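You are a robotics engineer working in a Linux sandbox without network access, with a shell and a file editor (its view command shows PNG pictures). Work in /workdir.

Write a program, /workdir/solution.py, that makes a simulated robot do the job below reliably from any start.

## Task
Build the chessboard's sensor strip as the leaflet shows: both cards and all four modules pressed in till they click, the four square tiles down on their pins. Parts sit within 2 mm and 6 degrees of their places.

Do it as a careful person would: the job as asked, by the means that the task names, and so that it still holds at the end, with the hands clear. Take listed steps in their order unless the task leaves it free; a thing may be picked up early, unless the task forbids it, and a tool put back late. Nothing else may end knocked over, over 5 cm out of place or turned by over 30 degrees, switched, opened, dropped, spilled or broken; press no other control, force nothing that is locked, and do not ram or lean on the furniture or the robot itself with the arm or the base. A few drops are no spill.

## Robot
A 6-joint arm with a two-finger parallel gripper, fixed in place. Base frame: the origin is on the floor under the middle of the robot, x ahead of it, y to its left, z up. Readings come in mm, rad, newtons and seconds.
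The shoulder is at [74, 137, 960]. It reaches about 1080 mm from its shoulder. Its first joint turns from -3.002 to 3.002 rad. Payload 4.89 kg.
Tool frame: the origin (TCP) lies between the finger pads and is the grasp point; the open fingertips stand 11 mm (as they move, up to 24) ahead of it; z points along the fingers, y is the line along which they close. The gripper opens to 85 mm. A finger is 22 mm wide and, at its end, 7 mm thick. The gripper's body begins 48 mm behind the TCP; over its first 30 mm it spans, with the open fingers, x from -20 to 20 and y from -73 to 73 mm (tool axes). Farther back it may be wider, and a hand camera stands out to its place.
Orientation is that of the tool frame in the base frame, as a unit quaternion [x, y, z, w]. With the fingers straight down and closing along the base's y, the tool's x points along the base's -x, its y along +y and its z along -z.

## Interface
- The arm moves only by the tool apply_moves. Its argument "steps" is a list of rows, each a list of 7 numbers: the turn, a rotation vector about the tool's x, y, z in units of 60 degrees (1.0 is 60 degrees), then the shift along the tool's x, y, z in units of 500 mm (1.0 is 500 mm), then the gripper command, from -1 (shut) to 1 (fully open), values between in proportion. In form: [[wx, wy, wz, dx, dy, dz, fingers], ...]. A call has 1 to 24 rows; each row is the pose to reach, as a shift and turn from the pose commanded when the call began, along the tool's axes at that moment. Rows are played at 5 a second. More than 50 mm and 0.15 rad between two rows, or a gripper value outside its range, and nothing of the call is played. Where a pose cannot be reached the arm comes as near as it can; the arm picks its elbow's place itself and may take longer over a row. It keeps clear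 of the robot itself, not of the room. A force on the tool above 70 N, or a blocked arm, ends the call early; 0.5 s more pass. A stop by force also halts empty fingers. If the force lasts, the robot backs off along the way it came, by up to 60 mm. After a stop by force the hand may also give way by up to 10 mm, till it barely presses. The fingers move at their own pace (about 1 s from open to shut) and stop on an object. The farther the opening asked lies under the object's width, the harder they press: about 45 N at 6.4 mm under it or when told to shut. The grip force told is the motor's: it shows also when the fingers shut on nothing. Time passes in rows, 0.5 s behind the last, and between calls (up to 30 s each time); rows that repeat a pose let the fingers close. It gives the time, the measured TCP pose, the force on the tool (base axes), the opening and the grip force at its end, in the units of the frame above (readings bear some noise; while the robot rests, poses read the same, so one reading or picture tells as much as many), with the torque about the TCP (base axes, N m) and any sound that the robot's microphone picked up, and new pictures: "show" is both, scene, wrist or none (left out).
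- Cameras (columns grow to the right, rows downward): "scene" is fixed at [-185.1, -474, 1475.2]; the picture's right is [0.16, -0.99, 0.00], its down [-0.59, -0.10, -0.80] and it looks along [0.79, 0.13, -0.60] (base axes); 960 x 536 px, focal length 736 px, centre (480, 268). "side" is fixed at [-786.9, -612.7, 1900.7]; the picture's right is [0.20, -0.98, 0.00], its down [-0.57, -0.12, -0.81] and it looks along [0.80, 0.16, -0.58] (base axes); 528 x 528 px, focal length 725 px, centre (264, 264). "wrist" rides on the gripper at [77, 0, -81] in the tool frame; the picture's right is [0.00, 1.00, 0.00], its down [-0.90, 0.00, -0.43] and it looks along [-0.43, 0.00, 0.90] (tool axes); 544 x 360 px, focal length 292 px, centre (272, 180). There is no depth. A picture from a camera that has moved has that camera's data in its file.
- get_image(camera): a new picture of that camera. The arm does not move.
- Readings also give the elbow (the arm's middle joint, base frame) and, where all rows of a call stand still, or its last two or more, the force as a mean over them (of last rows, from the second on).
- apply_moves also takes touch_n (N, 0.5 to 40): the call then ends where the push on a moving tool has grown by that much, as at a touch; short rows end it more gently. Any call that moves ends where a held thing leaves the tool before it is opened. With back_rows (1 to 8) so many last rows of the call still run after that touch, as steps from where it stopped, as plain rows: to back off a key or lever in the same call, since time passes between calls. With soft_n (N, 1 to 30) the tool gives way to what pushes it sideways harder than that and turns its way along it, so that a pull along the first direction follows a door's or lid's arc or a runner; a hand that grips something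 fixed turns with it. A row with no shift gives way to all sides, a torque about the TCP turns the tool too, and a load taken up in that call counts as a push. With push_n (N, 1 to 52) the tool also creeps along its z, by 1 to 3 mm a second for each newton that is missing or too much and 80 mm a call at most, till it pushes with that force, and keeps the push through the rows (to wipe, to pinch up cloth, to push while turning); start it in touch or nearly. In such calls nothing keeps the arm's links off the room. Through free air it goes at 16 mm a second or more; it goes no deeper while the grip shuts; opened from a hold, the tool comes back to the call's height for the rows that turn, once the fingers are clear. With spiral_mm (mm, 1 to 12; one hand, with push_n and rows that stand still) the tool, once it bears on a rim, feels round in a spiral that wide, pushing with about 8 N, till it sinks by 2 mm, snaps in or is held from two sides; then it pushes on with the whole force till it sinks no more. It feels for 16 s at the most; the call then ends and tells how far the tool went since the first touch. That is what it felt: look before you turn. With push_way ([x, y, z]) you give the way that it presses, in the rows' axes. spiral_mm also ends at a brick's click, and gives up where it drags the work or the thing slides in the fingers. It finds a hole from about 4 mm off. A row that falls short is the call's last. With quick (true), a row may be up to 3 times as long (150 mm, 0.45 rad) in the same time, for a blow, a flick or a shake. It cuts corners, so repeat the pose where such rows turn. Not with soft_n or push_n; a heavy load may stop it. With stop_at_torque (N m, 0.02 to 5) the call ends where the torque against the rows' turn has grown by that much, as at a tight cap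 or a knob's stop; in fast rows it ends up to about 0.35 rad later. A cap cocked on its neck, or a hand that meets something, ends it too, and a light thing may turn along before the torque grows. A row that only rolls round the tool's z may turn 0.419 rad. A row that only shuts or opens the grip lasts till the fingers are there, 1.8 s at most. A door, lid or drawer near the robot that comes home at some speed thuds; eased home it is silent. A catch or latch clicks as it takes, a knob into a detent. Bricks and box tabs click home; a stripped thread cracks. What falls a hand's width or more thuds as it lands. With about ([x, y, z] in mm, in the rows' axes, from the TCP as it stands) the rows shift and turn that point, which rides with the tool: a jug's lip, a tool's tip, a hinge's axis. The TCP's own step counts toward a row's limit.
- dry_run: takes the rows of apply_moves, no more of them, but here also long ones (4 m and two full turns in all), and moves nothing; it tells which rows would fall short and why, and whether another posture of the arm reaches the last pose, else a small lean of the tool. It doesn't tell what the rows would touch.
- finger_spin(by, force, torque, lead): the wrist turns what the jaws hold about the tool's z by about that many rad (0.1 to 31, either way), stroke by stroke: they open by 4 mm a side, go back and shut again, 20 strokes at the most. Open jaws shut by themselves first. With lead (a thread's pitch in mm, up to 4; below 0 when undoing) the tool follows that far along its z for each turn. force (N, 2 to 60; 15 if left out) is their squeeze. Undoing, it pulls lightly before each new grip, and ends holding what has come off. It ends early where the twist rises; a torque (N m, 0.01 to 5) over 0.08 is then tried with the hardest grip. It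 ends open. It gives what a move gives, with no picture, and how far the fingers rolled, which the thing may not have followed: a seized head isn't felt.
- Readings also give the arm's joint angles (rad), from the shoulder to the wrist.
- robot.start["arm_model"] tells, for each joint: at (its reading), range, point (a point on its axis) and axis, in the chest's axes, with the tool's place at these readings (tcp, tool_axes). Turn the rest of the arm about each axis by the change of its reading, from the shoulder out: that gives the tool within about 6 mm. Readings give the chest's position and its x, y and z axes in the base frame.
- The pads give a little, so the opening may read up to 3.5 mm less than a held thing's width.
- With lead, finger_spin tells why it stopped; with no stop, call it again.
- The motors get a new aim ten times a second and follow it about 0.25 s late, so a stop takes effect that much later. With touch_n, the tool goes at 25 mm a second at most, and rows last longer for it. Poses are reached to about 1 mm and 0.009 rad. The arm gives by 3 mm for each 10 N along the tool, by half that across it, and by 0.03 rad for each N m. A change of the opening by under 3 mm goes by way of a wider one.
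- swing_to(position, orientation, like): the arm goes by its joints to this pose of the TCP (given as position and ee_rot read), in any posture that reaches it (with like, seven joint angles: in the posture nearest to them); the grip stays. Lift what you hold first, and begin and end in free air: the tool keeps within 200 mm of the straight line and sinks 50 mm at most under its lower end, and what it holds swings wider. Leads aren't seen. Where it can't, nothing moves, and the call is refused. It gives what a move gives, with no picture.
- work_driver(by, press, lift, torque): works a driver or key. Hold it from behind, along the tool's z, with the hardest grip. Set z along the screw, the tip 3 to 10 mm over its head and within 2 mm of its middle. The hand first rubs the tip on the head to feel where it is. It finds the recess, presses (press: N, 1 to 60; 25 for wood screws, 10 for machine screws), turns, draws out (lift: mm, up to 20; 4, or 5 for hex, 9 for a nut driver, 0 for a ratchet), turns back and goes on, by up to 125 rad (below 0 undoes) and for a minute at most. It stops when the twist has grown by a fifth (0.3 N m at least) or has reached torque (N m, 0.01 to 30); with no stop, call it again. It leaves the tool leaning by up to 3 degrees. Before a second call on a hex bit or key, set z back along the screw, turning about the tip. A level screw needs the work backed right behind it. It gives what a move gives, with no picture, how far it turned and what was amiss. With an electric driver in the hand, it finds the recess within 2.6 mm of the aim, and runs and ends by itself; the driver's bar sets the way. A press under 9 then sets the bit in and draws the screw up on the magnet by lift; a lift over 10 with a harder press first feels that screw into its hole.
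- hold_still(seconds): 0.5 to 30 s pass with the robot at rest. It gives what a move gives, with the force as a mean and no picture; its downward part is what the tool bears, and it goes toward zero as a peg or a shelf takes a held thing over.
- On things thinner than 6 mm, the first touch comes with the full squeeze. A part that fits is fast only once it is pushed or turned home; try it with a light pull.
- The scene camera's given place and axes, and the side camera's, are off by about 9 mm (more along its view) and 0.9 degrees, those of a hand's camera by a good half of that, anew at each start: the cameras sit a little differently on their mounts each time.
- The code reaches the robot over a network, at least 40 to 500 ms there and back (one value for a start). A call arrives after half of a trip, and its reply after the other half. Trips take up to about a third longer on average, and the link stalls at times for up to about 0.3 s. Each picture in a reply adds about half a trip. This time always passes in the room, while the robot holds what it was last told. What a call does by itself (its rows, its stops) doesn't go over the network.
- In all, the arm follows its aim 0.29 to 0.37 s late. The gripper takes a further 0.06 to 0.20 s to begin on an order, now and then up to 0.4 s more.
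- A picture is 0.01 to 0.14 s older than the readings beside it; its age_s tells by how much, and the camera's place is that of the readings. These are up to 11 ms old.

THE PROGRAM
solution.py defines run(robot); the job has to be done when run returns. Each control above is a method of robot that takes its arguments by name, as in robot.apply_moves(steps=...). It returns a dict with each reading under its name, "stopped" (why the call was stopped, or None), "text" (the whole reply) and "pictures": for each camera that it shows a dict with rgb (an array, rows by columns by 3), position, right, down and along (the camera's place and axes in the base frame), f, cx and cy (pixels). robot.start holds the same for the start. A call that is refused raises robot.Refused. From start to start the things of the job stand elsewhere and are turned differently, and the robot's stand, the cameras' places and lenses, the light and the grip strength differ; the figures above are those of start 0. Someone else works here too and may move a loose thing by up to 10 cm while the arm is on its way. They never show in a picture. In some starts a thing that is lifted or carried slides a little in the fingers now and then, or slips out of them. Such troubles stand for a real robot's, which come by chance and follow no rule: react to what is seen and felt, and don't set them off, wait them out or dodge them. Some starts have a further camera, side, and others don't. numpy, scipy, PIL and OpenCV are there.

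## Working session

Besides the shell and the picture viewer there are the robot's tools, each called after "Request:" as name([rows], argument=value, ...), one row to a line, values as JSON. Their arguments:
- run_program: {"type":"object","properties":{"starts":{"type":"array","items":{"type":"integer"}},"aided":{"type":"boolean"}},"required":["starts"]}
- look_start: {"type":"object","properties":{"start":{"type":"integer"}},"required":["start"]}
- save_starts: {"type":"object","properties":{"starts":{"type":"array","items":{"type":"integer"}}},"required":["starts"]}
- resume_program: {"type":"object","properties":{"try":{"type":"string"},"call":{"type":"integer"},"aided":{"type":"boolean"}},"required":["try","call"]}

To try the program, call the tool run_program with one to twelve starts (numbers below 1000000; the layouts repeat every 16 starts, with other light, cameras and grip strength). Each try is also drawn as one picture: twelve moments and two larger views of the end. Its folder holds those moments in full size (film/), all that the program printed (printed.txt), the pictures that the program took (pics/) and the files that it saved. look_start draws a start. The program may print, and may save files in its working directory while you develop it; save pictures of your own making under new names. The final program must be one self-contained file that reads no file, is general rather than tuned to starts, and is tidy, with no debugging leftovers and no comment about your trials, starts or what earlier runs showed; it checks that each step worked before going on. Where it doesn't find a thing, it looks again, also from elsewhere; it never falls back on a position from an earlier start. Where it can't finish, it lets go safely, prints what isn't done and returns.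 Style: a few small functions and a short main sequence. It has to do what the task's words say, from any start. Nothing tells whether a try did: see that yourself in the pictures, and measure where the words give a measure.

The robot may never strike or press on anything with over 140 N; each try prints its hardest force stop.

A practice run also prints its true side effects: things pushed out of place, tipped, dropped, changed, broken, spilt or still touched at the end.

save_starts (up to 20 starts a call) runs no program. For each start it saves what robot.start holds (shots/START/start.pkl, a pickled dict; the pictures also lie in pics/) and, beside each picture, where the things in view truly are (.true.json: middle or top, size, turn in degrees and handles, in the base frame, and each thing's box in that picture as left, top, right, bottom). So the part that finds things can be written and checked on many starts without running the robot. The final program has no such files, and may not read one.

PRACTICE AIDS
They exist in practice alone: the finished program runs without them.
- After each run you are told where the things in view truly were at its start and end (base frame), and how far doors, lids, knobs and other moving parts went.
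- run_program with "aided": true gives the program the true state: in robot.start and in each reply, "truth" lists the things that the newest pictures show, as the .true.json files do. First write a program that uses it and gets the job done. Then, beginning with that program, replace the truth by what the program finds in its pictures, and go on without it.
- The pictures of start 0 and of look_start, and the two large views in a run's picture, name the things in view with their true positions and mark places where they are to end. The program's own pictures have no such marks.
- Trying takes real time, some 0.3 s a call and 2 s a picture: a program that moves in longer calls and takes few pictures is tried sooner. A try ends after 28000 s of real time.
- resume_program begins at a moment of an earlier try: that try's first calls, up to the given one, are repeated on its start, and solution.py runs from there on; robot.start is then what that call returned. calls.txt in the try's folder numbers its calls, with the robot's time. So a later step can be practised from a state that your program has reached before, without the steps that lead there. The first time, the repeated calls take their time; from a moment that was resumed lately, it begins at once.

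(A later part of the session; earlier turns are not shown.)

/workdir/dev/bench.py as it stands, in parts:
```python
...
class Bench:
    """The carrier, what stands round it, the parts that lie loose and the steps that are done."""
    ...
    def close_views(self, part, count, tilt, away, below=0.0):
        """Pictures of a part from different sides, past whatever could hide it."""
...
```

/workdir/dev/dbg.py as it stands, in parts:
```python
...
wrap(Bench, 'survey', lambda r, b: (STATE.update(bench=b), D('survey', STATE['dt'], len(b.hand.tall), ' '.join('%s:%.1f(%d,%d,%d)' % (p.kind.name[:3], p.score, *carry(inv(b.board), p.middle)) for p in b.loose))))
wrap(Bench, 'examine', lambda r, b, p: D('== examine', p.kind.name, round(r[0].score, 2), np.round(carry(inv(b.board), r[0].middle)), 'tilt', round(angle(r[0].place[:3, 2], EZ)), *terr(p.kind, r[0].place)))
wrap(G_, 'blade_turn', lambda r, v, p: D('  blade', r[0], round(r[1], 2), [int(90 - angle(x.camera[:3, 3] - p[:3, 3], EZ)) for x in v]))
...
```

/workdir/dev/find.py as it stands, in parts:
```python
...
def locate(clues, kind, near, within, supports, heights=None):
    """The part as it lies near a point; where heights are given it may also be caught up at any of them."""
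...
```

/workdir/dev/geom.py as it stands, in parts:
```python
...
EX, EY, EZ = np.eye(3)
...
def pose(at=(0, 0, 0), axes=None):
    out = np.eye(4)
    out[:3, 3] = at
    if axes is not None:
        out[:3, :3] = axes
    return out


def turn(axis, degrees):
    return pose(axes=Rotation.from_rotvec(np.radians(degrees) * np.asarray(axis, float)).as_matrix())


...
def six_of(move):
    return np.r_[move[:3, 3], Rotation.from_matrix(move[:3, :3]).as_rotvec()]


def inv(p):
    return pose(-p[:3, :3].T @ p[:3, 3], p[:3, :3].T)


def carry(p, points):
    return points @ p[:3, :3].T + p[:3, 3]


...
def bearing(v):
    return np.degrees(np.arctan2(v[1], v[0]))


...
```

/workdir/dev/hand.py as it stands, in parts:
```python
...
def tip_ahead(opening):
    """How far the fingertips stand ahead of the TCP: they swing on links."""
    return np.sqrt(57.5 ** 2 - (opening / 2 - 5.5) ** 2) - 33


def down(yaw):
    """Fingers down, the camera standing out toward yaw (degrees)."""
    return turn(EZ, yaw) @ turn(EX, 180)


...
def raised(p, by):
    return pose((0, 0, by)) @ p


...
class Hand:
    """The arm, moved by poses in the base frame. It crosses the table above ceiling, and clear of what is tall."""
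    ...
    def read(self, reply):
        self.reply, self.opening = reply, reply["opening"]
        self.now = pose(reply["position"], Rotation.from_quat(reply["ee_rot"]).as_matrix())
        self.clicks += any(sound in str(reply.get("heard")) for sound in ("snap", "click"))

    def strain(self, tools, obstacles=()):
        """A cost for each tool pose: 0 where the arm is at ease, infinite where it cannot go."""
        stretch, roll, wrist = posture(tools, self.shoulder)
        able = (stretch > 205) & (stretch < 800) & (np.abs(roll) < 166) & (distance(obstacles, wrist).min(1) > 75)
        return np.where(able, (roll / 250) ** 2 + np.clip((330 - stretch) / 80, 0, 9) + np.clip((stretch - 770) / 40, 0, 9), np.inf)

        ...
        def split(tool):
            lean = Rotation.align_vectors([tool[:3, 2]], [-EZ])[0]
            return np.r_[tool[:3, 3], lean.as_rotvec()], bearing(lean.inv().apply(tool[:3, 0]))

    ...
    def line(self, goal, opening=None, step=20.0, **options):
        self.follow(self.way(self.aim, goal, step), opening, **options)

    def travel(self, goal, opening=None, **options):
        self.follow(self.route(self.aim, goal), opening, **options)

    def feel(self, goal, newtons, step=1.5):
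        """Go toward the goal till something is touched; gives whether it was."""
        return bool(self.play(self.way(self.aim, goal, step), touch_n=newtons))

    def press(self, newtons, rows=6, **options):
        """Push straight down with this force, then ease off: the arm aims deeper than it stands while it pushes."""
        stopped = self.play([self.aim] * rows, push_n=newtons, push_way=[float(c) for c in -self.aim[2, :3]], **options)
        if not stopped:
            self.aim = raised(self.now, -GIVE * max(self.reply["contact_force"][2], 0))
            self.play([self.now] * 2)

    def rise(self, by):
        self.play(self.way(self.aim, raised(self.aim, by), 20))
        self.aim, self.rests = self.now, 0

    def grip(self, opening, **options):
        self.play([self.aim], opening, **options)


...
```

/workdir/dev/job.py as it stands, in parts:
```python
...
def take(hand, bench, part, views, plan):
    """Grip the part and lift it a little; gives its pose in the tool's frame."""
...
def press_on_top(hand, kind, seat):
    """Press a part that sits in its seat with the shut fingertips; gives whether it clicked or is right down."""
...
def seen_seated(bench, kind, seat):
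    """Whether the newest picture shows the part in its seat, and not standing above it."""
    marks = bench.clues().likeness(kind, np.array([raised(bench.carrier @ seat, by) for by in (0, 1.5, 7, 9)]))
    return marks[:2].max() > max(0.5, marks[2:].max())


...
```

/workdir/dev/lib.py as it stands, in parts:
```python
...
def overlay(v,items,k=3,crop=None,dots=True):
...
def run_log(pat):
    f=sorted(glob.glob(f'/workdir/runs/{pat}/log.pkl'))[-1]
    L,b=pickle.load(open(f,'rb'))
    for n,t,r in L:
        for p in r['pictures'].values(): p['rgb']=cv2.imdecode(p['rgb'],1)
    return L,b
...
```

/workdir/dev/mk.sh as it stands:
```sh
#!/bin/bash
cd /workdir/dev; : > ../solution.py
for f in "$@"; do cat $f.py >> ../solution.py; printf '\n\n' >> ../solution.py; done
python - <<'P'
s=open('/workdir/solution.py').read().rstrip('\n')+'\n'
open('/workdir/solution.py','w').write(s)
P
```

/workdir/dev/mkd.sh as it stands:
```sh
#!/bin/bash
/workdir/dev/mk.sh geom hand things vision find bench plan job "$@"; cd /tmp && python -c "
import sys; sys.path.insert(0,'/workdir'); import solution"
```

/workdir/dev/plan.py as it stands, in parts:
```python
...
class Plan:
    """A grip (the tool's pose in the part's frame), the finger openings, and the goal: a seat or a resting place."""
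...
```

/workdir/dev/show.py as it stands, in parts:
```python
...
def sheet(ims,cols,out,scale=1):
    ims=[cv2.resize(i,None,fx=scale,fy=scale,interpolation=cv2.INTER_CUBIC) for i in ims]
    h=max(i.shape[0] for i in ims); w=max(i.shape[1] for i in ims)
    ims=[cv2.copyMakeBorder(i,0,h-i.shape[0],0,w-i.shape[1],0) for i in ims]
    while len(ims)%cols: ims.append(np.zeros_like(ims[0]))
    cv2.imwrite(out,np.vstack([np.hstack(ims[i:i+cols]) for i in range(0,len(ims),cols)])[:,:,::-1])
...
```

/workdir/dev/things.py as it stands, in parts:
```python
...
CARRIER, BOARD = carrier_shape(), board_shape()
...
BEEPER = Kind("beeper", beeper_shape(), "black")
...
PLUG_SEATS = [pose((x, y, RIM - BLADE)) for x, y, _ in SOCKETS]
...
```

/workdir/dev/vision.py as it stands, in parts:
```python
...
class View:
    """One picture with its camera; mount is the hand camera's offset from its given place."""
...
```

View /tmp/a.png

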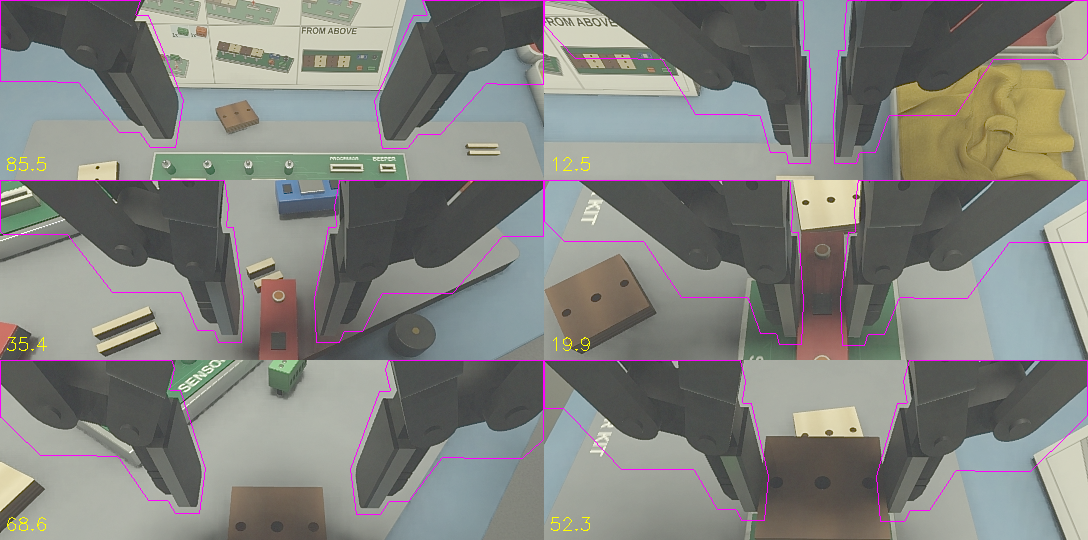

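```bash
cd /workdir; sed -i 's/return marks\[:2\].max() > max(0.5, marks\[2:\].max())/return marks[:2].max() > max(0.35, marks[2:].max())/' dev/job.py; dev/mkd.sh dbg; cat > dev/judge.py <<'E'
#!/usr/bin/env python
"""short report of tries: judge.py runs/015_*"""
import sys,re
for d in sys.argv[1:]:
    t=open(d+'/dbg.txt').read().split('\n')
    n=sum('seated True' in l or 'on top True' in l for l in t)
    print('##',d,'ok steps',n,'dry',sum(' dry ' in l for l in t),'spirals',sum('spiral' in l for l in t),'rest',sum(' rest ' in l for l in t),t[-2][:12],t[-2][-8:])
    last=''
    for l in t:
        if '== examine' in l: last=l[l.index('examine')+8:][:48]
        if 'TROUBLE' in l or 'Error' in l or 'seated False' in l or 'on top' in l or ('STOP' in l and 'it sank' not in l) or 'heard' in l and 'snap' not in l or 'blade' in l: print('  ',l[:110],'|',last[:34] if 'blade' not in l else '')
E
```

```text
(no output)
```

Request:
run_program(starts=[2,3,4,5,6,7,10,13], aided=true)

```text
start 2: the program ran to its end; ended at 700 s after 255 calls; force stops 0; side effects: none; picture: runs/015_start2/film.png
truly, at the start (base frame, mm): dark square tile middle [520.0, -189.0, 759.0], turned -46.0 degrees; light square tile middle [546.0, -37.0, 759.0], turned -16.0 degrees; dark square tile middle [728.0, -146.0, 759.0], turned -154.0 degrees; light square tile middle [793.0, -32.0, 759.0], turned -153.0 degrees; sensor card middle [156.0, -372.0, 751.0], turned -159.0 degrees; sensor card middle [216.0, -317.0, 749.0], turned 42.0 degrees; processor module middle [313.0, -378.0, 763.0], turned -54.0 degrees; beeper middle [393.0, -255.0, 763.0], turned -89.0 degrees; orange terminal block middle [212.0, -458.0, 764.0], turned -66.0 degrees; green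 terminal block middle [345.0, -161.0, 748.0], turned 158.0 degrees; strip carrier middle [546.0, -297.0, 778.0], turned -135.0 degrees; sensor kit board middle [514.0, -265.0, 750.0], turned -135.0 degrees; sensor strip leaflet middle [689.0, -554.0, 873.0], turned -136.0 degrees
truly, at the end (base frame, mm): dark square tile middle [652.0, -192.0, 798.0], turned 45.0 degrees; light square tile middle [613.0, -230.0, 798.0], turned 45.0 degrees; dark square tile middle [576.0, -268.0, 798.0], turned -135.0 degrees; light square tile middle [537.0, -306.0, 798.0], turned 45.0 degrees; sensor card middle [633.0, -211.0, 781.0], turned -135.0 degrees; sensor card middle [557.0, -287.0, 781.0], turned 45.0 degrees; processor module middle [497.0, -378.0, 781.0], turned -135.0 degrees; beeper middle [457.0, -418.0, 781.0], turned -132.0 degrees; orange terminal block middle [463.0, -341.0, 782.0], turned -135.0 degrees; green terminal block middle [423.0, -381.0, 782.0], turned -135.0 degrees; strip carrier middle [546.0, -298.0, 778.0], turned -135.0 degrees; sensor kit board middle [514.0, -265.0, 750.0], turned -135.0 degrees; sensor strip leaflet middle [689.0, -554.0, 873.0], turned -136.0 degrees
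sensor card: the fingers find no room round it
the sensor strip is built

start 3: the program ran to its end; ended at 882 s after 358 calls; force stops 0; side effects: none; picture: runs/015_start3/film.png
truly, at the start (base frame, mm): dark square tile middle [673.0, -192.0, 759.0], turned -56.0 degrees; light square tile middle [751.0, -554.0, 753.0], turned -44.0 degrees; dark square tile middle [815.0, -236.0, 759.0], turned -170.0 degrees; light square tile middle [622.0, -293.0, 759.0], turned -83.0 degrees; sensor card middle [575.0, -743.0, 750.0], turned 37.0 degrees; sensor card middle [319.0, -552.0, 764.0], turned -29.0 degrees; processor module middle [429.0, -397.0, 758.0], turned -44.0 degrees; beeper middle [391.0, -589.0, 763.0], turned -98.0 degrees; orange terminal block middle [370.0, -692.0, 748.0], turned -8.0 degrees; green terminal block middle [463.0, -330.0, 750.0], turned -119.0 degrees; sensor kit board middle [655.0, -407.0, 750.0], turned -135.0 degrees
truly, at the end (base frame, mm): dark square tile middle [793.0, -333.0, 798.0], turned 45.0 degrees; light square tile middle [679.0, -447.0, 798.0], turned -135.0 degrees; dark square tile middle [716.0, -409.0, 798.0], turned -135.0 degrees; light square tile middle [755.0, -371.0, 798.0], turned 45.0 degrees; sensor card middle [774.0, -352.0, 781.0], turned -135.0 degrees; sensor card middle [697.0, -428.0, 781.0], turned 45.0 degrees; processor module middle [638.0, -519.0, 781.0], turned -135.0 degrees; beeper middle [598.0, -559.0, 781.0], turned -137.0 degrees; orange terminal block middle [370.0, -692.0, 748.0], turned -8.0 degrees; green terminal block middle [463.0, -330.0, 750.0], turned -119.0 degrees; yellow duster middle [394.0, -890.0, 756.0]; wash dish middle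 [397.0, -891.0, 753.0], turned -135.0 degrees; red cloth middle [554.0, -1048.0, 754.0]
orange terminal block: the fingers find no room round it
orange terminal block: the fingers find no room round it
orange terminal block: the fingers find no room round it
orange terminal block: the fingers find no room round it
orange terminal block: the fingers find no room round it
orange terminal block: the fingers find no room round it
orange terminal block: the fingers find no room round it
orange terminal block: the fingers find no room round it
orange terminal block: the fingers find no room round it
orange terminal block: the fingers find no room round it
not done: orange terminal block, green terminal block

start 4: the program ran to its end; ended at 690 s after 235 calls; force stops 0; side effects: none; picture: runs/015_start4/film.png
truly, at the start (base frame, mm): dark square tile middle [1006.0, -141.0, 757.0], turned 163.0 degrees; light square tile middle [818.0, -94.0, 759.0], turned -26.0 degrees; dark square tile middle [608.0, -145.0, 755.0], turned -60.0 degrees; light square tile middle [702.0, -63.0, 757.0], turned 160.0 degrees; sensor card middle [557.0, -289.0, 764.0], turned -170.0 degrees; sensor card middle [329.0, -507.0, 764.0], turned -17.0 degrees; processor module middle [467.0, -674.0, 763.0], turned -175.0 degrees; beeper middle [637.0, -247.0, 763.0], turned -69.0 degrees; orange terminal block middle [450.0, -288.0, 748.0], turned 11.0 degrees; green terminal block middle [525.0, -405.0, 764.0], turned 96.0 degrees
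truly, at the end (base frame, mm): dark square tile middle [714.0, -336.0, 798.0], turned -135.0 degrees; light square tile middle [676.0, -374.0, 798.0], turned 45.0 degrees; dark square tile middle [790.0, -260.0, 798.0], turned 45.0 degrees; light square tile middle [752.0, -298.0, 798.0], turned -135.0 degrees; sensor card middle [695.0, -355.0, 781.0], turned -135.0 degrees; sensor card middle [771.0, -279.0, 781.0], turned 45.0 degrees; processor module middle [636.0, -447.0, 781.0], turned 45.0 degrees; beeper middle [597.0, -486.0, 781.0], turned -132.0 degrees; orange terminal block middle [602.0, -410.0, 782.0], turned 45.0 degrees; green terminal block middle [562.0, -450.0, 782.0], turned 45.0 degrees; strip carrier middle [685.0, -366.0, 778.0], turned -135.0 degrees; sensor kit board middle [655.0, -336.0, 750.0], turned -135.0 degrees; sensor strip leaflet middle [980.0, -482.0, 873.0], turned -142.0 degrees
beeper: it has been moved
the sensor strip is built

start 5: the program ran to its end; ended at 494 s after 241 calls; force stops 0; side effects: none; picture: runs/015_start5/film.png
truly, at the start (base frame, mm): dark square tile middle [762.0, -110.0, 759.0], turned -143.0 degrees; light square tile middle [608.0, -191.0, 759.0], turned 105.0 degrees; dark square tile middle [910.0, -238.0, 756.0], turned -134.0 degrees; light square tile middle [935.0, -43.0, 753.0], turned 110.0 degrees; sensor card middle [472.0, -383.0, 764.0], turned 38.0 degrees; sensor card middle [547.0, -621.0, 750.0], turned 45.0 degrees; processor module middle [565.0, -532.0, 763.0], turned 134.0 degrees; beeper middle [377.0, -276.0, 749.0], turned 57.0 degrees; orange terminal block middle [260.0, -503.0, 750.0], turned 112.0 degrees; green terminal block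 middle [802.0, -390.0, 750.0], turned 52.0 degrees; sensor kit board middle [620.0, -301.0, 750.0], turned -135.0 degrees; strip carrier middle [652.0, -332.0, 778.0], turned -135.0 degrees
truly, at the end (base frame, mm): dark square tile middle [762.0, -110.0, 759.0], turned -143.0 degrees; light square tile middle [608.0, -191.0, 759.0], turned 105.0 degrees; dark square tile middle [910.0, -238.0, 756.0], turned -134.0 degrees; light square tile middle [936.0, -43.0, 753.0], turned 110.0 degrees; sensor card middle [739.0, -246.0, 781.0], turned -135.0 degrees; sensor card middle [547.0, -621.0, 750.0], turned 45.0 degrees; processor module middle [565.0, -532.0, 763.0], turned 134.0 degrees; beeper middle [377.0, -276.0, 749.0], turned 57.0 degrees; orange terminal block middle [260.0, -503.0, 750.0], turned 112.0 degrees; green terminal block middle [802.0, -390.0, 750.0], turned 52.0 degrees; yellow duster middle [358.0, -783.0, 756.0]; wash dish middle [362.0, -785.0, 753.0], turned -135.0 degrees; strip carrier middle [652.0, -333.0, 778.0], turned -135.0 degrees; sensor kit board middle [620.0, -301.0, 750.0], turned -135.0 degrees; red cloth middle [519.0, -942.0, 754.0]; wash dish middle [519.0, -942.0, 753.0], turned -135.0 degrees
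sensor card: the fingers find no room round it
sensor card: the fingers find no room round it
sensor card: the fingers find no room round it
sensor card: the fingers find no room round it
sensor card: the fingers find no room round it
sensor card: the fingers find no room round it
sensor card: the fingers find no room round it
sensor card: the fingers find no room round it
sensor card: the fingers find no room round it
sensor card: the fingers find no room round it
not done: sensor card, dark square tile, dark square tile, light square tile, light square tile, processor module, beeper, orange terminal block, green terminal block

start 6: the program ran to its end; ended at 519 s after 271 calls; force stops 0; side effects: none; picture: runs/015_start6/film.png
truly, at the start (base frame, mm): dark square tile middle [672.0, -238.0, 759.0], turned -137.0 degrees; light square tile middle [759.0, -128.0, 759.0], turned 30.0 degrees; dark square tile middle [1025.0, -266.0, 756.0], turned 153.0 degrees; light square tile middle [919.0, -95.0, 759.0], turned 53.0 degrees; sensor card middle [557.0, -357.0, 764.0], turned 6.0 degrees; sensor card middle [740.0, -521.0, 764.0], turned -104.0 degrees; processor module middle [347.0, -586.0, 757.0], turned -135.0 degrees; beeper middle [606.0, -726.0, 749.0], turned 168.0 degrees; orange terminal block middle [383.0, -537.0, 764.0], turned -31.0 degrees; green terminal block middle [462.0, -341.0, 750.0], turned -22.0 degrees; sensor kit board middle [691.0, -371.0, 750.0], turned -135.0 degrees; strip carrier middle [723.0, -403.0, 778.0], turned -135.0 degrees
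truly, at the end (base frame, mm): dark square tile middle [828.0, -298.0, 798.0], turned -135.0 degrees; light square tile middle [759.0, -128.0, 759.0], turned 30.0 degrees; dark square tile middle [1026.0, -266.0, 756.0], turned 153.0 degrees; light square tile middle [919.0, -95.0, 759.0], turned 53.0 degrees; sensor card middle [733.0, -393.0, 781.0], turned 45.0 degrees; sensor card middle [810.0, -317.0, 781.0], turned 45.0 degrees; processor module middle [347.0, -586.0, 757.0], turned -135.0 degrees; beeper middle [606.0, -726.0, 749.0], turned 168.0 degrees; orange terminal block middle [383.0, -537.0, 764.0], turned -31.0 degrees; green terminal block middle [462.0, -341.0, 750.0], turned -22.0 degrees; sensor strip leaflet middle [1004.0, -545.0, 873.0], turned -132.0 degrees; strip carrier middle [723.0, -403.0, 778.0], turned -135.0 degrees; sensor kit board middle [691.0, -371.0, 750.0], turned -135.0 degrees
dark square tile: the fingers find no room round it
dark square tile: the fingers find no room round it
dark square tile: the fingers find no room round it
dark square tile: the fingers find no room round it
dark square tile: the fingers find no room round it
dark square tile: the fingers find no room round it
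dark square tile: the fingers find no room round it
dark square tile: the fingers find no room round it
dark square tile: the fingers find no room round it
dark square tile: the fingers find no room round it
not done: dark square tile, light square tile, light square tile, processor module, beeper, orange terminal block, green terminal block

start 7: the program ran to its end; ended at 941 s after 332 calls; force stops 0; side effects: none; picture: runs/015_start7/film.png
truly, at the start (base frame, mm): dark square tile middle [685.0, -74.0, 759.0], turned 86.0 degrees; light square tile middle [883.0, -42.0, 745.0], turned 125.0 degrees; dark square tile middle [407.0, -227.0, 759.0], turned 123.0 degrees; light square tile middle [775.0, 54.0, 752.0], turned 78.0 degrees; sensor card middle [210.0, -560.0, 750.0], turned 141.0 degrees; sensor card middle [366.0, -611.0, 764.0], turned -37.0 degrees; processor module middle [421.0, -540.0, 763.0], turned 18.0 degrees; beeper middle [409.0, -470.0, 763.0], turned 56.0 degrees; orange terminal block middle [307.0, -407.0, 764.0], turned 90.0 degrees; green terminal block middle [303.0, -222.0, 750.0], turned 112.0 degrees; sensor kit board middle [514.0, -265.0, 750.0], turned -135.0 degrees; strip carrier middle [546.0, -297.0, 778.0], turned -135.0 degrees; yellow duster middle [252.0, -748.0, 756.0]; wash dish middle [256.0, -750.0, 753.0], turned -135.0 degrees
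truly, at the end (base frame, mm): dark square tile middle [652.0, -192.0, 798.0], turned -135.0 degrees; light square tile middle [537.0, -307.0, 798.0], turned 45.0 degrees; dark square tile middle [576.0, -268.0, 798.0], turned -135.0 degrees; light square tile middle [613.0, -230.0, 798.0], turned 45.0 degrees; sensor card middle [556.0, -287.0, 781.0], turned -135.0 degrees; sensor card middle [633.0, -211.0, 781.0], turned 45.0 degrees; processor module middle [497.0, -378.0, 781.0], turned -135.0 degrees; beeper middle [457.0, -417.0, 781.0], turned 41.0 degrees; orange terminal block middle [463.0, -341.0, 782.0], turned 45.0 degrees; green terminal block middle [423.0, -381.0, 782.0], turned 45.0 degrees; strip carrier middle [546.0, -297.0, 778.0], turned -135.0 degrees; sensor kit board middle [514.0, -265.0, 750.0], turned -135.0 degrees; sensor strip leaflet middle [660.0, -575.0, 873.0], turned -133.0 degrees; yellow duster middle [252.0, -748.0, 756.0]; wash dish middle [256.0, -750.0, 753.0], turned -135.0 degrees
light square tile: a finger met something
light square tile: a finger met something
light square tile: a finger met something
light square tile: a finger met something
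the sensor strip is built

start 10: the program ran to its end; ended at 643 s after 201 calls; force stops 0; side effects: none; picture: runs/015_start10/film.png
truly, at the start (base frame, mm): dark square tile middle [980.0, -248.0, 755.0], turned -54.0 degrees; light square tile middle [808.0, -484.0, 756.0], turned 135.0 degrees; dark square tile middle [879.0, -412.0, 757.0], turned -158.0 degrees; light square tile middle [715.0, -183.0, 759.0], turned -35.0 degrees; sensor card middle [519.0, -771.0, 761.0], turned -68.0 degrees; sensor card middle [309.0, -694.0, 753.0], turned -92.0 degrees; processor module middle [543.0, -431.0, 763.0], turned -169.0 degrees; beeper middle [469.0, -348.0, 749.0], turned -41.0 degrees; orange terminal block middle [621.0, -656.0, 764.0], turned -28.0 degrees; green terminal block middle [589.0, -264.0, 764.0], turned 48.0 degrees
truly, at the end (base frame, mm): dark square tile middle [681.0, -444.0, 798.0], turned -134.0 degrees; light square tile middle [643.0, -482.0, 798.0], turned 44.0 degrees; dark square tile middle [758.0, -368.0, 798.0], turned -135.0 degrees; light square tile middle [720.0, -406.0, 798.0], turned 45.0 degrees; sensor card middle [662.0, -463.0, 781.0], turned -135.0 degrees; sensor card middle [738.0, -387.0, 781.0], turned 45.0 degrees; processor module middle [602.0, -554.0, 781.0], turned 45.0 degrees; beeper middle [562.0, -593.0, 781.0], turned -130.0 degrees; orange terminal block middle [568.0, -517.0, 782.0], turned -135.0 degrees; green terminal block middle [528.0, -556.0, 782.0], turned -135.0 degrees; strip carrier middle [651.0, -473.0, 778.0], turned -135.0 degrees; sensor kit board middle [620.0, -442.0, 750.0], turned -135.0 degrees; sensor strip leaflet middle [932.0, -610.0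, 873.0], turned -140.0 degrees
the sensor strip is built

start 13: the program ran to its end; ended at 612 s after 212 calls; force stops 0; side effects: none; picture: runs/015_start13/film.png
truly, at the start (base frame, mm): dark square tile middle [907.0, -146.0, 759.0], turned 66.0 degrees; light square tile middle [616.0, -73.0, 755.0], turned 135.0 degrees; dark square tile middle [791.0, -146.0, 759.0], turned 53.0 degrees; light square tile middle [532.0, -250.0, 759.0], turned 180.0 degrees; sensor card middle [282.0, -374.0, 749.0], turned -154.0 degrees; sensor card middle [211.0, -454.0, 750.0], turned -143.0 degrees; processor module middle [585.0, -590.0, 749.0], turned -59.0 degrees; beeper middle [430.0, -700.0, 763.0], turned -161.0 degrees; orange terminal block middle [379.0, -443.0, 764.0], turned -74.0 degrees; green terminal block middle [571.0, -155.0, 764.0], turned -64.0 degrees
truly, at the end (base frame, mm): dark square tile middle [722.0, -262.0, 798.0], turned 45.0 degrees; light square tile middle [684.0, -301.0, 798.0], turned -135.0 degrees; dark square tile middle [647.0, -338.0, 798.0], turned 45.0 degrees; light square tile middle [607.0, -377.0, 798.0], turned 45.0 degrees; sensor card middle [703.0, -281.0, 781.0], turned -135.0 degrees; sensor card middle [627.0, -357.0, 781.0], turned -135.0 degrees; processor module middle [567.0, -448.0, 781.0], turned -135.0 degrees; beeper middle [527.0, -488.0, 781.0], turned -136.0 degrees; orange terminal block middle [533.0, -411.0, 782.0], turned -135.0 degrees; green terminal block middle [493.0, -451.0, 782.0], turned -135.0 degrees; strip carrier middle [616.0, -368.0, 778.0], turned -135.0 degrees; sensor kit board middle [585.0, -336.0, 750.0], turned -135.0 degrees; sensor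 strip leaflet middle [836.0, -540.0, 873.0], turned -136.0 degrees
the sensor strip is built
```

```bash
cd /workdir; python dev/judge.py runs/015_* | awk '!s[substr($0,index($0,"]"))]++' | cut -c1-150; for s in 3 5 6; do grep -B3 -m1 "no room" runs/015_start$s/dbg.txt | cut -c1-200; done; grep -B4 "finger met" runs/015_start7/dbg.txt | cut -c1-150 | head -22; for s in 2 3 4 7 10 13; do grep -A12 "examine beeper" runs/015_start$s/dbg.txt | grep "examine beeper\|plan\|in hand" | tail -3| cut -c1-130; done
```

```text
## runs/015_start10 ok steps 10 dry 0 spirals 1 rest 0 [201 643] sa  cpu 163
   [149 460]   blade 80 1.39 [20, 20, 32] | 
## runs/015_start13 ok steps 10 dry 0 spirals 3 rest 1 [212 612] sa  cpu 237
   [165 455]   blade 118 1.96 [18, 17, 18] | 
## runs/015_start2 ok steps 10 dry 9 spirals 2 rest 1 [255 700] sa  cpu 238
   [32 82] TROUBLE the fingers find no room round it | sensor card 1.7 [ 248. -176.   -4.
   [190 496]   blade 62 1.29 [20, 21, 36] | 
## runs/015_start3 ok steps 8 dry 0 spirals 1 rest 0 [358 882] sa  cpu 223
   [150 453]   blade 44 1.93 [16, 16, 17] | 
   [162 508]   heard pop | beeper 2.04 [316. -58.  12.] tilt 
   [167 520] TROUBLE the fingers find no room round it | orange terminal block 1.69 [406.  
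   [188 562] TROUBLE the fingers find no room round it | orange terminal block 1.55 [406.  
   [209 602] TROUBLE the fingers find no room round it | orange terminal block 1.53 [406.  
   [230 640] TROUBLE the fingers find no room round it | orange terminal block 1.61 [406.  
   [251 678] TROUBLE the fingers find no room round it | orange terminal block 1.44 [406.  
   [272 718] TROUBLE the fingers find no room round it | orange terminal block 1.52 [406.  
   [314 797] TROUBLE the fingers find no room round it | orange terminal block 1.46 [406.  
   [335 837] TROUBLE the fingers find no room round it | orange terminal block 1.65 [406.  
   [356 877] TROUBLE the fingers find no room round it | orange terminal block 1.6 [406.   
## runs/015_start4 ok steps 10 dry 0 spirals 1 rest 2 [235 690] sa  cpu 338
   [149 434]   blade 20 0.56 [19, 19, 19] | 
   [151 467] TROUBLE it has been moved | beeper 2.17 [-50. -76.  12.] tilt 
## runs/015_start5 ok steps 1 dry 0 spirals 0 rest 0 [241 494] sa  cpu 149
   [50 132] TROUBLE the fingers find no room round it | sensor card 1.56 [278. 177.  -4.] 
   [71 168] TROUBLE the fingers find no room round it | sensor card 1.67 [278. 177.  -4.] 
   [92 206] TROUBLE the fingers find no room round it | sensor card 1.61 [278. 177.  -4.] 
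   [134 277] TROUBLE the fingers find no room round it | sensor card 1.76 [278. 177.  -4.] 
   [155 322] TROUBLE the fingers find no room round it | sensor card 1.7 [278. 177.  -4.] t
   [176 368] TROUBLE the fingers find no room round it | sensor card 1.81 [278. 177.  -4.] 
   [218 450] TROUBLE the fingers find no room round it | sensor card 1.73 [278. 177.  -4.] 
   [239 488] TROUBLE the fingers find no room round it | sensor card 1.59 [278. 177.  -4.] 
## runs/015_start6 ok steps 3 dry 0 spirals 0 rest 0 [271 519] sa  cpu 141
   [80 215] TROUBLE the fingers find no room round it | dark square tile 1.93 [-311.  162.
   [101 248] TROUBLE the fingers find no room round it | dark square tile 1.9 [-311.  161. 
   [122 282] TROUBLE the fingers find no room round it | dark square tile 2.03 [-311.  162.
   [143 314] TROUBLE the fingers find no room round it | dark square tile 1.91 [-311.  162.
   [164 347] TROUBLE the fingers find no room round it | dark square tile 2.04 [-311.  162.
   [185 380] TROUBLE the fingers find no room round it | dark square tile 1.99 [-311.  161.
   [206 412] TROUBLE the fingers find no room round it | dark square tile 1.92 [-312.  162.
   [227 445] TROUBLE the fingers find no room round it | dark square tile 2.01 [-311.  162.
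   [248 478] TROUBLE the fingers find no room round it | dark square tile 1.89 [-311.  161.
   [269 513] TROUBLE the fingers find no room round it | dark square tile 1.98 [-311.  162.
## runs/015_start7 ok steps 10 dry 0 spirals 4 rest 2 [332 941] sa  cpu 271
   [144 458] TROUBLE a finger met something | light square tile 2.29 [-419.  103
   [169 510] TROUBLE a finger met something | light square tile 2.22 [-419.  103
   [194 563] TROUBLE a finger met something | light square tile 2.23 [-419.  102
   [219 616] TROUBLE a finger met something | light square tile 2.37 [-419.  103
   [280 776]   blade 162 1.64 [19, 18, 19] | 
[162 508]   heard pop
[163 512]   seated True [ 96. 100.  46.  43.] ERR [ 0.1  1.  -0.3  2.1  0. ] 0
[167 520] == examine orange terminal block 1.69 [406.   1.  -6.] tilt 89 ERR [-0.1  0.8  0.3  0.6 -0.8] 90
[167 520] TROUBLE the fingers find no room round it
[44 118]     press 15 [ 0.2 -0.2  0.6 -0.1 -0.1 -0.2] [2.0, 3.0, 1.7]
[46 122]   seated True [104.  97.  49.  43.] ERR [-0.4 -0.5  0.3  0.   0. ] 0
[50 132] == examine sensor card 1.56 [278. 177.  -4.] tilt 89 ERR [ 0.4 -0.8  0.5  0.1 -1.5] 90
[50 132] TROUBLE the fingers find no room round it
[74 204]     press 6 [ 0.5 -0.6  0.3  0.1  0.4 -0. ] [3.3, 0.9, 1.4]
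[76 208]   seated True [93. 67. 26. 11.] ERR [ 1.6  0.1  0.4 -0.   0. ] 0
[80 215] == examine dark square tile 1.93 [-311.  162.    3.] tilt 21 ERR [ 0.3  0.1  0.8 -0.3  0.4] 21
[80 215] TROUBLE the fingers find no room round it
[136 433]   seated True [53. 46. 19. 13.] ERR [ 0.8 -0.6  0.5 -0.   0. ] 0
[140 443] == examine light square tile 2.29 [-419.  103.   -9.] tilt 0 ERR [ 0.1 -0.6  0.  -0.1  0. ] 0
[141 443]   plan 3.0 final w 53 60 lean 4 4 tip [-8.2  0.   2.8]
[143 456]     feel True  [-0.3, -0.6, 1.1]
[144 458] TROUBLE a finger met something
[161 487] survey 2.8 2 lig:2.3(-418,102,-9) pro:1.9(260,129,11) gre:1.6(119,-179,0) ora:1.6(247,-45,13) bee:1.7(219,70,12)
[165 496] == examine light square tile 2.22 [-419.  103.   -9.] tilt 0 ERR [ 0.2 -0.6  0.  -0.   0. ] 0
[166 496]   plan 3.0 final w 53 60 lean 4 4 tip [ 8.2 -0.   2.8]
[168 509]     feel True  [-0.4, 0.0, 1.0]
[169 510] TROUBLE a finger met something
[186 540] survey 2.9 2 lig:2.2(-418,102,-9) pro:1.9(260,129,11) gre:1.6(119,-179,0) ora:1.6(247,-45,13) bee:1.7(219,70,12)
[190 550] == examine light square tile 2.23 [-419.  102.   -9.] tilt 0 ERR [-0.1 -0.3  0.1 -0.1  0. ] 0
[191 550]   plan 3.4 final w 53 60 lean 4 4 tip [ 8.2 -0.   2.8]
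[193 562]     feel True  [0.8, -0.6, 0.9]
[194 563] TROUBLE a finger met something
[211 593] survey 3.0 2 lig:2.2(-418,102,-9) pro:1.9(260,129,11) gre:1.6(119,-179,0) ora:1.6(247,-45,13) bee:1.7(219,70,12)
[215 603] == examine light square tile 2.37 [-419.  103.   -9.] tilt 0 ERR [ 0.1 -0.5  0.2 -0.2  0. ] 0
[216 603]   plan 3.4 final w 53 60 lean 4 4 tip [ 8.2 -0.   2.8]
[218 615]     feel True  [-0.2, -0.5, 1.2]
[219 616] TROUBLE a finger met something
[191 496]   plan 53.6 final w 24 39 lean 4 4 tip [ 0.5 -0.   4.9]
[195 538]   in hand [ 0.2  0.  -0.5] 2.5 ERR [ 0.7  0.9 -0.2 -4.2  2.4] 0
[208 560]   plan 9.5 final w 16 31 lean 0 0 tip [ 0.  -0.   6.4]
[150 453] == examine beeper 2.04 [316. -58.  12.] tilt 0 ERR [-0.1  0.5  0.3  6.9  0. ] 0
[151 453]   plan 38.8 final w 24 39 lean 0 0 tip [ 0.  -0.   4.9]
[155 496]   in hand [-0.6  0.   0.9] 1.3 ERR [-0.2 -0.  -1.   7.1  1.2] 0
[172 501] == examine beeper 2.01 [  20. -100.   11.] tilt 29 ERR [ 0.   1.   0.4 -3.2 -0.3] 29
[173 501]   plan 22.6 final w 24 39 lean 25 4 tip [ 0.  -0.2  8.6]
[177 539]   in hand [-1.7 -0.   2.7] -0.0 ERR [ 1.  -1.9 -2.3 -2.7 -1. ] 1
[281 776]   plan 51.3 final w 24 39 lean 0 0 tip [-0.   0.   4.9]
[286 821]   in hand [0. 0. 0.] 0.0 ERR [-0.6 -0.8 -0.9  4.9 -0.9] 1
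[299 848]   plan 6.9 final w 16 31 lean 0 0 tip [ 0.  -0.   6.4]
[149 460] == examine beeper 2.04 [  40. -173.   -2.] tilt 0 ERR [ 0.2  0.2  0.3 -0.5  0. ] 0
[150 460]   plan 13.1 final w 24 39 lean 0 0 tip [ 0.  -0.   4.9]
[154 489]   in hand [-0.9  0.   0.7] 1.8 ERR [ -0.1  -0.4  -0.7 -10.1   1.9] 0
[166 455]   plan 38.6 final w 24 39 lean 0 0 tip [-0.   0.   4.9]
[170 496]   in hand [ 0.1  0.  -0.6] 2.4 ERR [0.5 0.3 0.8 1.1 1.6] 1
[183 519]   plan 6.4 final w 16 31 lean 0 0 tip [ 0.  -0.   6.4]
```

```bash
cd /workdir; sed -n '/^\[150 /,/^\[163 /p' runs/015_start3/dbg.txt | cut -c1-130; sed -n '/^\[149 /,/^\[166 /p' runs/015_start10/dbg.txt | cut -c1-130;  sed -n '/^\[236 /,/^\[262 /p' runs/015_start7/dbg.txt | cut -c1-130; cd dev; python - <<'E'
from lib import *
ims=[]
for s,ns in ((3,(165,)),(5,(48,)),(6,(78,)),(7,(142,))):
    L,b=run_log(f'015_start{s}'); 
    for n,t,r in L:
        if n in ns:
            v=View(r,mount=b['mount']); im=overlay(v,[(BOARD,b['board'])],k=2); ims.append(im)
    print(s,[(np.round(carry(inv(b['board']),carry(p,m))),np.round(h)) for p,(m,h,_) in b['tall']], b['board'][:3,3])
sheet(ims,2,'/tmp/a.png',0.65)
E
```

```text
[150 453]   blade 44 1.93 [16, 16, 17]
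[150 453] == examine beeper 2.04 [316. -58.  12.] tilt 0 ERR [-0.1  0.5  0.3  6.9  0. ] 0
[151 453]   plan 38.8 final w 24 39 lean 0 0 tip [ 0.  -0.   4.9]
[153 491]     feel False  [-0.1, 0.4, -0.1]
[154 492]   took 23.5 [ 0.3  0.   0.3 -0.  -0.2 -0. ]
[155 496]   in hand [-0.6  0.   0.9] 1.3 ERR [-0.2 -0.  -1.   7.1  1.2] 0
[155 496]   carrier True [-0.33, -0.1, -0.01]
[157 501]     feel True [-0.1 -0.5  3.9  0.   0.1  0.1] [-0.8, -0.5, 1.4]
[158 501]   heard snap
[159 505]     press 12 [-0.4 -0.6 -0.6 -0.2 -0.1  0.4] [-1.6, 1.2, 5.3]
[161 508]     press 15 [-0.4 -0.6 -0.6 -0.2 -0.1  0.5] [-0.5, 0.4, 2.1]
[162 508]   heard pop
[163 512]   seated True [ 96. 100.  46.  43.] ERR [ 0.1  1.  -0.3  2.1  0. ] 0
[149 460]   blade 80 1.39 [20, 20, 32]
[149 460] == examine beeper 2.04 [  40. -173.   -2.] tilt 0 ERR [ 0.2  0.2  0.3 -0.5  0. ] 0
[150 460]   plan 13.1 final w 24 39 lean 0 0 tip [ 0.  -0.   4.9]
[152 482]     feel False  [-0.2, 0.9, 0.6]
[153 484]   took 23.8 [-0.   0.   0.2  0.  -0.2  0. ]
[154 489]   in hand [-0.9  0.   0.7] 1.8 ERR [ -0.1  -0.4  -0.7 -10.1   1.9] 0
[154 489]   carrier True [0.17, -0.02, 0.09]
[156 495]     feel True [-0.3 -0.3  4.5 -0.1  0.  -0.2] [-0.1, -0.7, 1.2]
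[158 499]     press 12 [-0.4 -0.6  4.2 -0.1  0.  -0.2] [0.3, -0.1, 2.4]
[159 499]   heard snap
[160 503]     press 25 [-0.5 -0.4 -6.7 -0.1  0.  -0.2] [-0.8, 0.1, 4.4]
[162 506]     press 15 [-0.5 -0.5 -6.8 -0.1  0.  -0.2] [-0.2, 0.2, 5.9]
[164 511]   seated True [106.  86.  44.  41.] ERR [ 0.  -0.1 -0.1 -5.   0. ] 0
[168 522] == examine orange terminal block 1.73 [150. 152.  13.] tilt 0 ERR [ 0.2  0.7  0.7 -0.2  0. ] 0
[169 522]   plan 7.7 final w 16 31 lean 0 0 tip [0.  0.  6.4]
[171 540]     feel False  [-0.2, 0.2, -0.4]
[172 542]   took 15.8 [-0.  -0.   0.2 -0.  -0.1  0. ]
[173 547]   in hand [-0.4 -0.  -0.3] 2.2 ERR [-0.2 -0.3  0.7  0.1  2.3] 0
[173 547]   carrier True [0.02, 0.08, 0.02]
[175 553]     feel True [-0.3  0.2  4.   0.1 -0.3  0.1] [1.0, 0.2, -0.5]
[176 553]   heard snap
[177 557]     press 12 [-0.2  0.1 -0.   0.1 -0.1  0. ] [-0.4, -0.8, 3.3]
[179 560]     press 15 [-0.1  0.2 -0.1  0.1 -0.1  0. ] [0.4, -0.2, 2.9]
[181 565]   seated True [85. 65. 41. 33.] ERR [-0.2  0.2  0.2 -0.   0. ] 0
[185 578] == examine green terminal block 1.63 [-104. -148.   13.] tilt 0 ERR [-0.2  0.4  0.6 -0.1  0. ] 0
[186 578]   plan 21.1 final w 16 31 lean 0 0 tip [ 0.  -0.   6.4]
[188 611]     feel False  [-0.4, 0.8, -0.3]
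[189 613]   took 15.8 [ 1.   0.   0.2 -0.   0.2  0. ]
[191 621]   in hand [-0. -0. -0.] 0.0 ERR [-0.3 -0.3 -0.3  0.  -0.7] 1
[191 621]   carrier True [-0.17, -0.2, -0.06]
[193 627]     feel True [ 0.  -0.4  3.6  0.1 -0.2  0.1] [0.4, 0.2, -0.9]
[194 627]   heard snap
[195 631]     press 12 [-0.  -0.2  0.1 -0.1 -0.1  0.1] [0.2, -2.4, 1.8]
[197 634]     press 15 [-0.1 -0.2  0.1  0.  -0.1  0.1] [-1.1, 1.3, 4.5]
[199 639]   seated True [55. 41. 19. 19.] ERR [ 0.1 -0.   0.2 -0.1  0. ] 0
[201 643] sag [-0.7  0.4  1.  -0.1 -0.   0. ] [3.2 3.2 3.3 0.8 0.9 0.8] cpu 163
[236 646] survey 2.9 2 lig:2.4(-418,102,-9) pro:1.9(260,129,11) gre:1.6(119,-179,0) ora:1.6(247,-45,13) bee:1.7(219,70,12)
[240 654] == examine light square tile 2.2 [-419.  103.   -9.] tilt 0 ERR [ 0.2 -0.7  0.1 -0.1  0. ] 0
[241 654]   plan 3.4 final w 53 60 lean 4 4 tip [ 8.2 -0.   2.8]
[243 668]     feel False  [-0.4, 1.3, 4.4]
[244 670]   took 52.3 [-0.5  0.   4.2 -0.   0.1  0. ]
[245 674]   in hand [0.3 0.  0.2] -0.1 ERR [-0.5  0.1 -0.  -0.3 -0.6] 1
[245 674]   carrier True [-0.37, -0.15, 0.05]
[247 679]     feel True [ 0.8 -0.4  7.5 -0.3 -0.2 -0.2] [-0.4, -0.1, 0.0]
[248 679]   STOP stopped in row 1: it sank and bears again, or is held from two sides; the commanded pose i
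[248 679]   spiral ['the tool went since the first touch: [-0.9, -0.5, -7.3]']
[248 683]     press 8 [-0.5  0.4  0.2  0.7  0.3 -0.4] [-0.2, 0.2, 0.3]
[250 686]     press 6 [-0.5  0.3  0.2  0.7  0.3 -0.4] [0.2, 0.0, 1.1]
[252 690]   seated True [ 97. 103.  35.  31.] ERR [0.6 0.4 0.5 0.  0. ] 0
[256 700] == examine processor module 1.79 [260. 129.  11.] tilt 0 ERR [ 0.3 -1.   0.2  0.   0. ] 0
[257 700]   plan 14.3 final w 20 35 lean 0 0 tip [ 0. -0.  4.]
[259 726]     feel False  [-0.5, 0.1, 0.5]
[260 728]   took 20.0 [ 0.8  0.  -0.2 -0.  -0.1  0. ]
[262 735]   in hand [-0.6  0.  -0.7] 0.5 ERR [-0.1 -0.1 -0.1  0.2  0.7] 0
3 [(array([533., 170.,  10.]), array([ 98., 114.,  24.])), (array([ -9., 338., 111.]), array([225,  20, 150]))] [ 655.57 -406.4   754.35]
5 [(array([533., 166.,  10.]), array([ 98., 111.,  24.])), (array([-67., 332., 111.]), array([225,  20, 150]))] [ 620.23 -301.13  754.3 ]
6 [(array([534., 169.,  10.]), array([ 98., 114.,  24.])), (array([-81., 342., 111.]), array([225,  20, 150]))] [ 691.92 -371.79  754.07]
7 [(array([531., 165.,  10.]), array([101., 116.,  24.])), (array([ 78., 313., 111.]), array([225,  20, 150]))] [ 514.44 -266.01  754.17]
```

View /tmp/a.png

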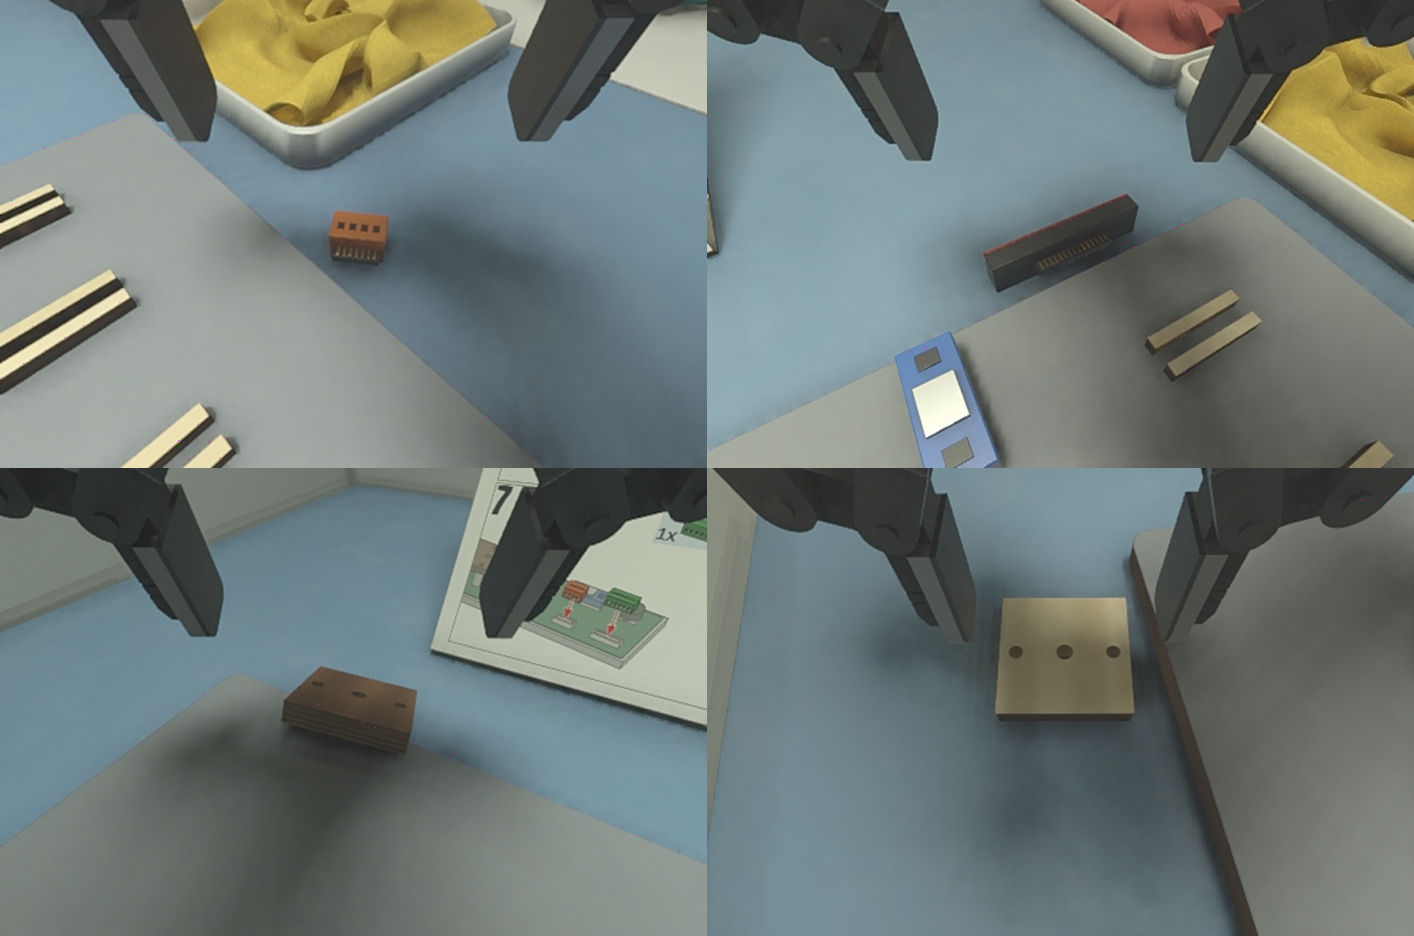

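```bash
cd /workdir; cat > dev/t_beep.py <<'E'
def run(robot):
    np.set_printoptions(suppress=True, precision=1, linewidth=200)
    f = open('dbg.txt', 'w')
    hand = Hand(robot); b = Bench(hand)
    def truth():
        r = robot.get_image(camera='wrist'); q = [q for q in r['truth'] if q['name'] == 'beeper']
        return q[0] if q else None
    def e(tag):
        q = truth(); c = [x for x in robot.get_image(camera='wrist')['truth'] if 'carrier' in x['name']] if 0 else ''
        print(tag, 'rel', (six_of(inv(seat) @ hand.now @ held) * [1,1,1,57.3,57.3,57.3]), 'F', hand.reply['contact_force'], hand.reply['torque'][2], 'heard', hand.reply.get('heard'), 'open', hand.opening,
              q and (q['centre'][2], (q['yaw'] + 135 + 90) % 180 - 90, q['tilt']), file=f, flush=True)
    part = [p for p in b.loose if p.kind is BEEPER][0]
    cl = b.close_views(part, 2, 14, 170); part2 = b.locate(cl, BEEPER, part.middle, 12); b.loose[b.loose.index(part)] = part = part2
    part.place = pose(part.place[:3, 3]) @ turn(EZ, truth()['yaw'])
    seat = b.carrier @ PLUG_SEATS[3]
    tools = np.array([part.place @ pose((0, 0, 5 + tip_ahead(24))) @ down(y) for y in (0, 180)])
    plan = Plan(inv(part.place) @ tools[hand.strain(tools).argmin()], 23.7, 39, seat, True)
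    held = take(hand, b, part, [c.view for c in cl], plan)
    seat = min((seat, seat @ turn(EZ, 180)), key=lambda s: hand.strain((s @ inv(held))[None])[0])
    hand.travel(raised(seat @ inv(held), 20)); e('above')
    q = truth(); off = (q['yaw'] - bearing((hand.now @ held)[:3, 0]) + 90) % 180 - 90; held = held @ turn(EZ, off)
    def go(d, n=3):
        hand.line(raised(seat @ turn(EZ, d) @ inv(held), 9)); hand.feel(raised(seat @ turn(EZ, d) @ inv(held), -6), n); e(f'feel {d}')
    for d in (0, 4, 8, 12, 16, 25, 40, -4, -8, -12, 0):
        go(d); hand.press(4, 4); e('   press4'); hand.rise(8)
    for d in (8, 12, -6, 0):
        go(d); hand.press(4, 4); e('   press4')
        here = hand.aim
        hand.grip(39); e('   opened'); hand.rise(25); e('   risen')
        print('   on top', press_on_top(hand, BEEPER, seat), hand.clicks, file=f); e('   pressed')
        tool = seat @ inv(held)
        hand.travel(raised(tool, 25), 39); hand.line(tool); hand.grip(13); e('   regrip')
        for n in (4, 8, 14, 22, 35):
            st = hand.feel(raised(hand.aim, 14), n); e(f'   pull {n} {st}')
            if not st: break
        hand.line(raised(tool, 20))
        q = truth(); off = (q['yaw'] - bearing((hand.now @ held)[:3, 0]) + 90) % 180 - 90; held = held @ turn(EZ, off)
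        held = inv(hand.now) @ raised(hand.now @ held, q['centre'][2] - 9.1 - (hand.now @ held)[2, 3])
E
dev/mk.sh geom hand things vision find bench plan job t_beep
```

```text
(no output)
```

Request:
run_program(starts=[0], aided=true)

```text
start 0: the program ran to its end; ended at 361 s after 218 calls; force stops 0; side effects: st beeper is still touched; picture: runs/016_start0/film.png
truly, at the start (base frame, mm): dark square tile middle [804.0, -411.0, 758.0], turned -49.0 degrees; light square tile middle [858.0, -51.0, 754.0], turned 46.0 degrees; dark square tile middle [613.0, -274.0, 759.0], turned 36.0 degrees; light square tile middle [651.0, -176.0, 759.0], turned -28.0 degrees; sensor card middle [507.0, -732.0, 753.0], turned 91.0 degrees; sensor card middle [473.0, -428.0, 764.0], turned -132.0 degrees; processor module middle [512.0, -265.0, 763.0], turned 15.0 degrees; beeper middle [475.0, -614.0, 763.0], turned -64.0 degrees; orange terminal block middle [484.0, -555.0, 764.0], turned 177.0 degrees; green terminal block middle [512.0, -359.0, 764.0], turned -152.0 degrees
truly, at the end (base frame, mm): dark square tile middle [804.0, -412.0, 757.0], turned -48.0 degrees; light square tile middle [859.0, -51.0, 754.0], turned 45.0 degrees; dark square tile middle [613.0, -274.0, 759.0], turned 36.0 degrees; light square tile middle [651.0, -176.0, 759.0], turned -28.0 degrees; sensor card middle [508.0, -732.0, 753.0], turned 91.0 degrees; sensor card middle [473.0, -428.0, 764.0], turned -132.0 degrees; processor module middle [512.0, -265.0, 763.0], turned 15.0 degrees; beeper middle [564.0, -524.0, 800.0], turned -134.0 degrees; orange terminal block middle [484.0, -555.0, 764.0], turned 177.0 degrees; green terminal block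 middle [512.0, -359.0, 764.0], turned -152.0 degrees; strip carrier middle [652.0, -403.0, 778.0], turned -135.0 degrees; sensor kit board middle [620.0, -371.0, 750.0], turned -135.0 degrees; sensor strip leaflet middle [930.0, -539.0, 873.0], turned -133.0 degrees; yellow duster middle [358.0, -854.0, 756.0]; wash dish middle [362.0, -856.0, 753.0], turned -135.0 degrees
```

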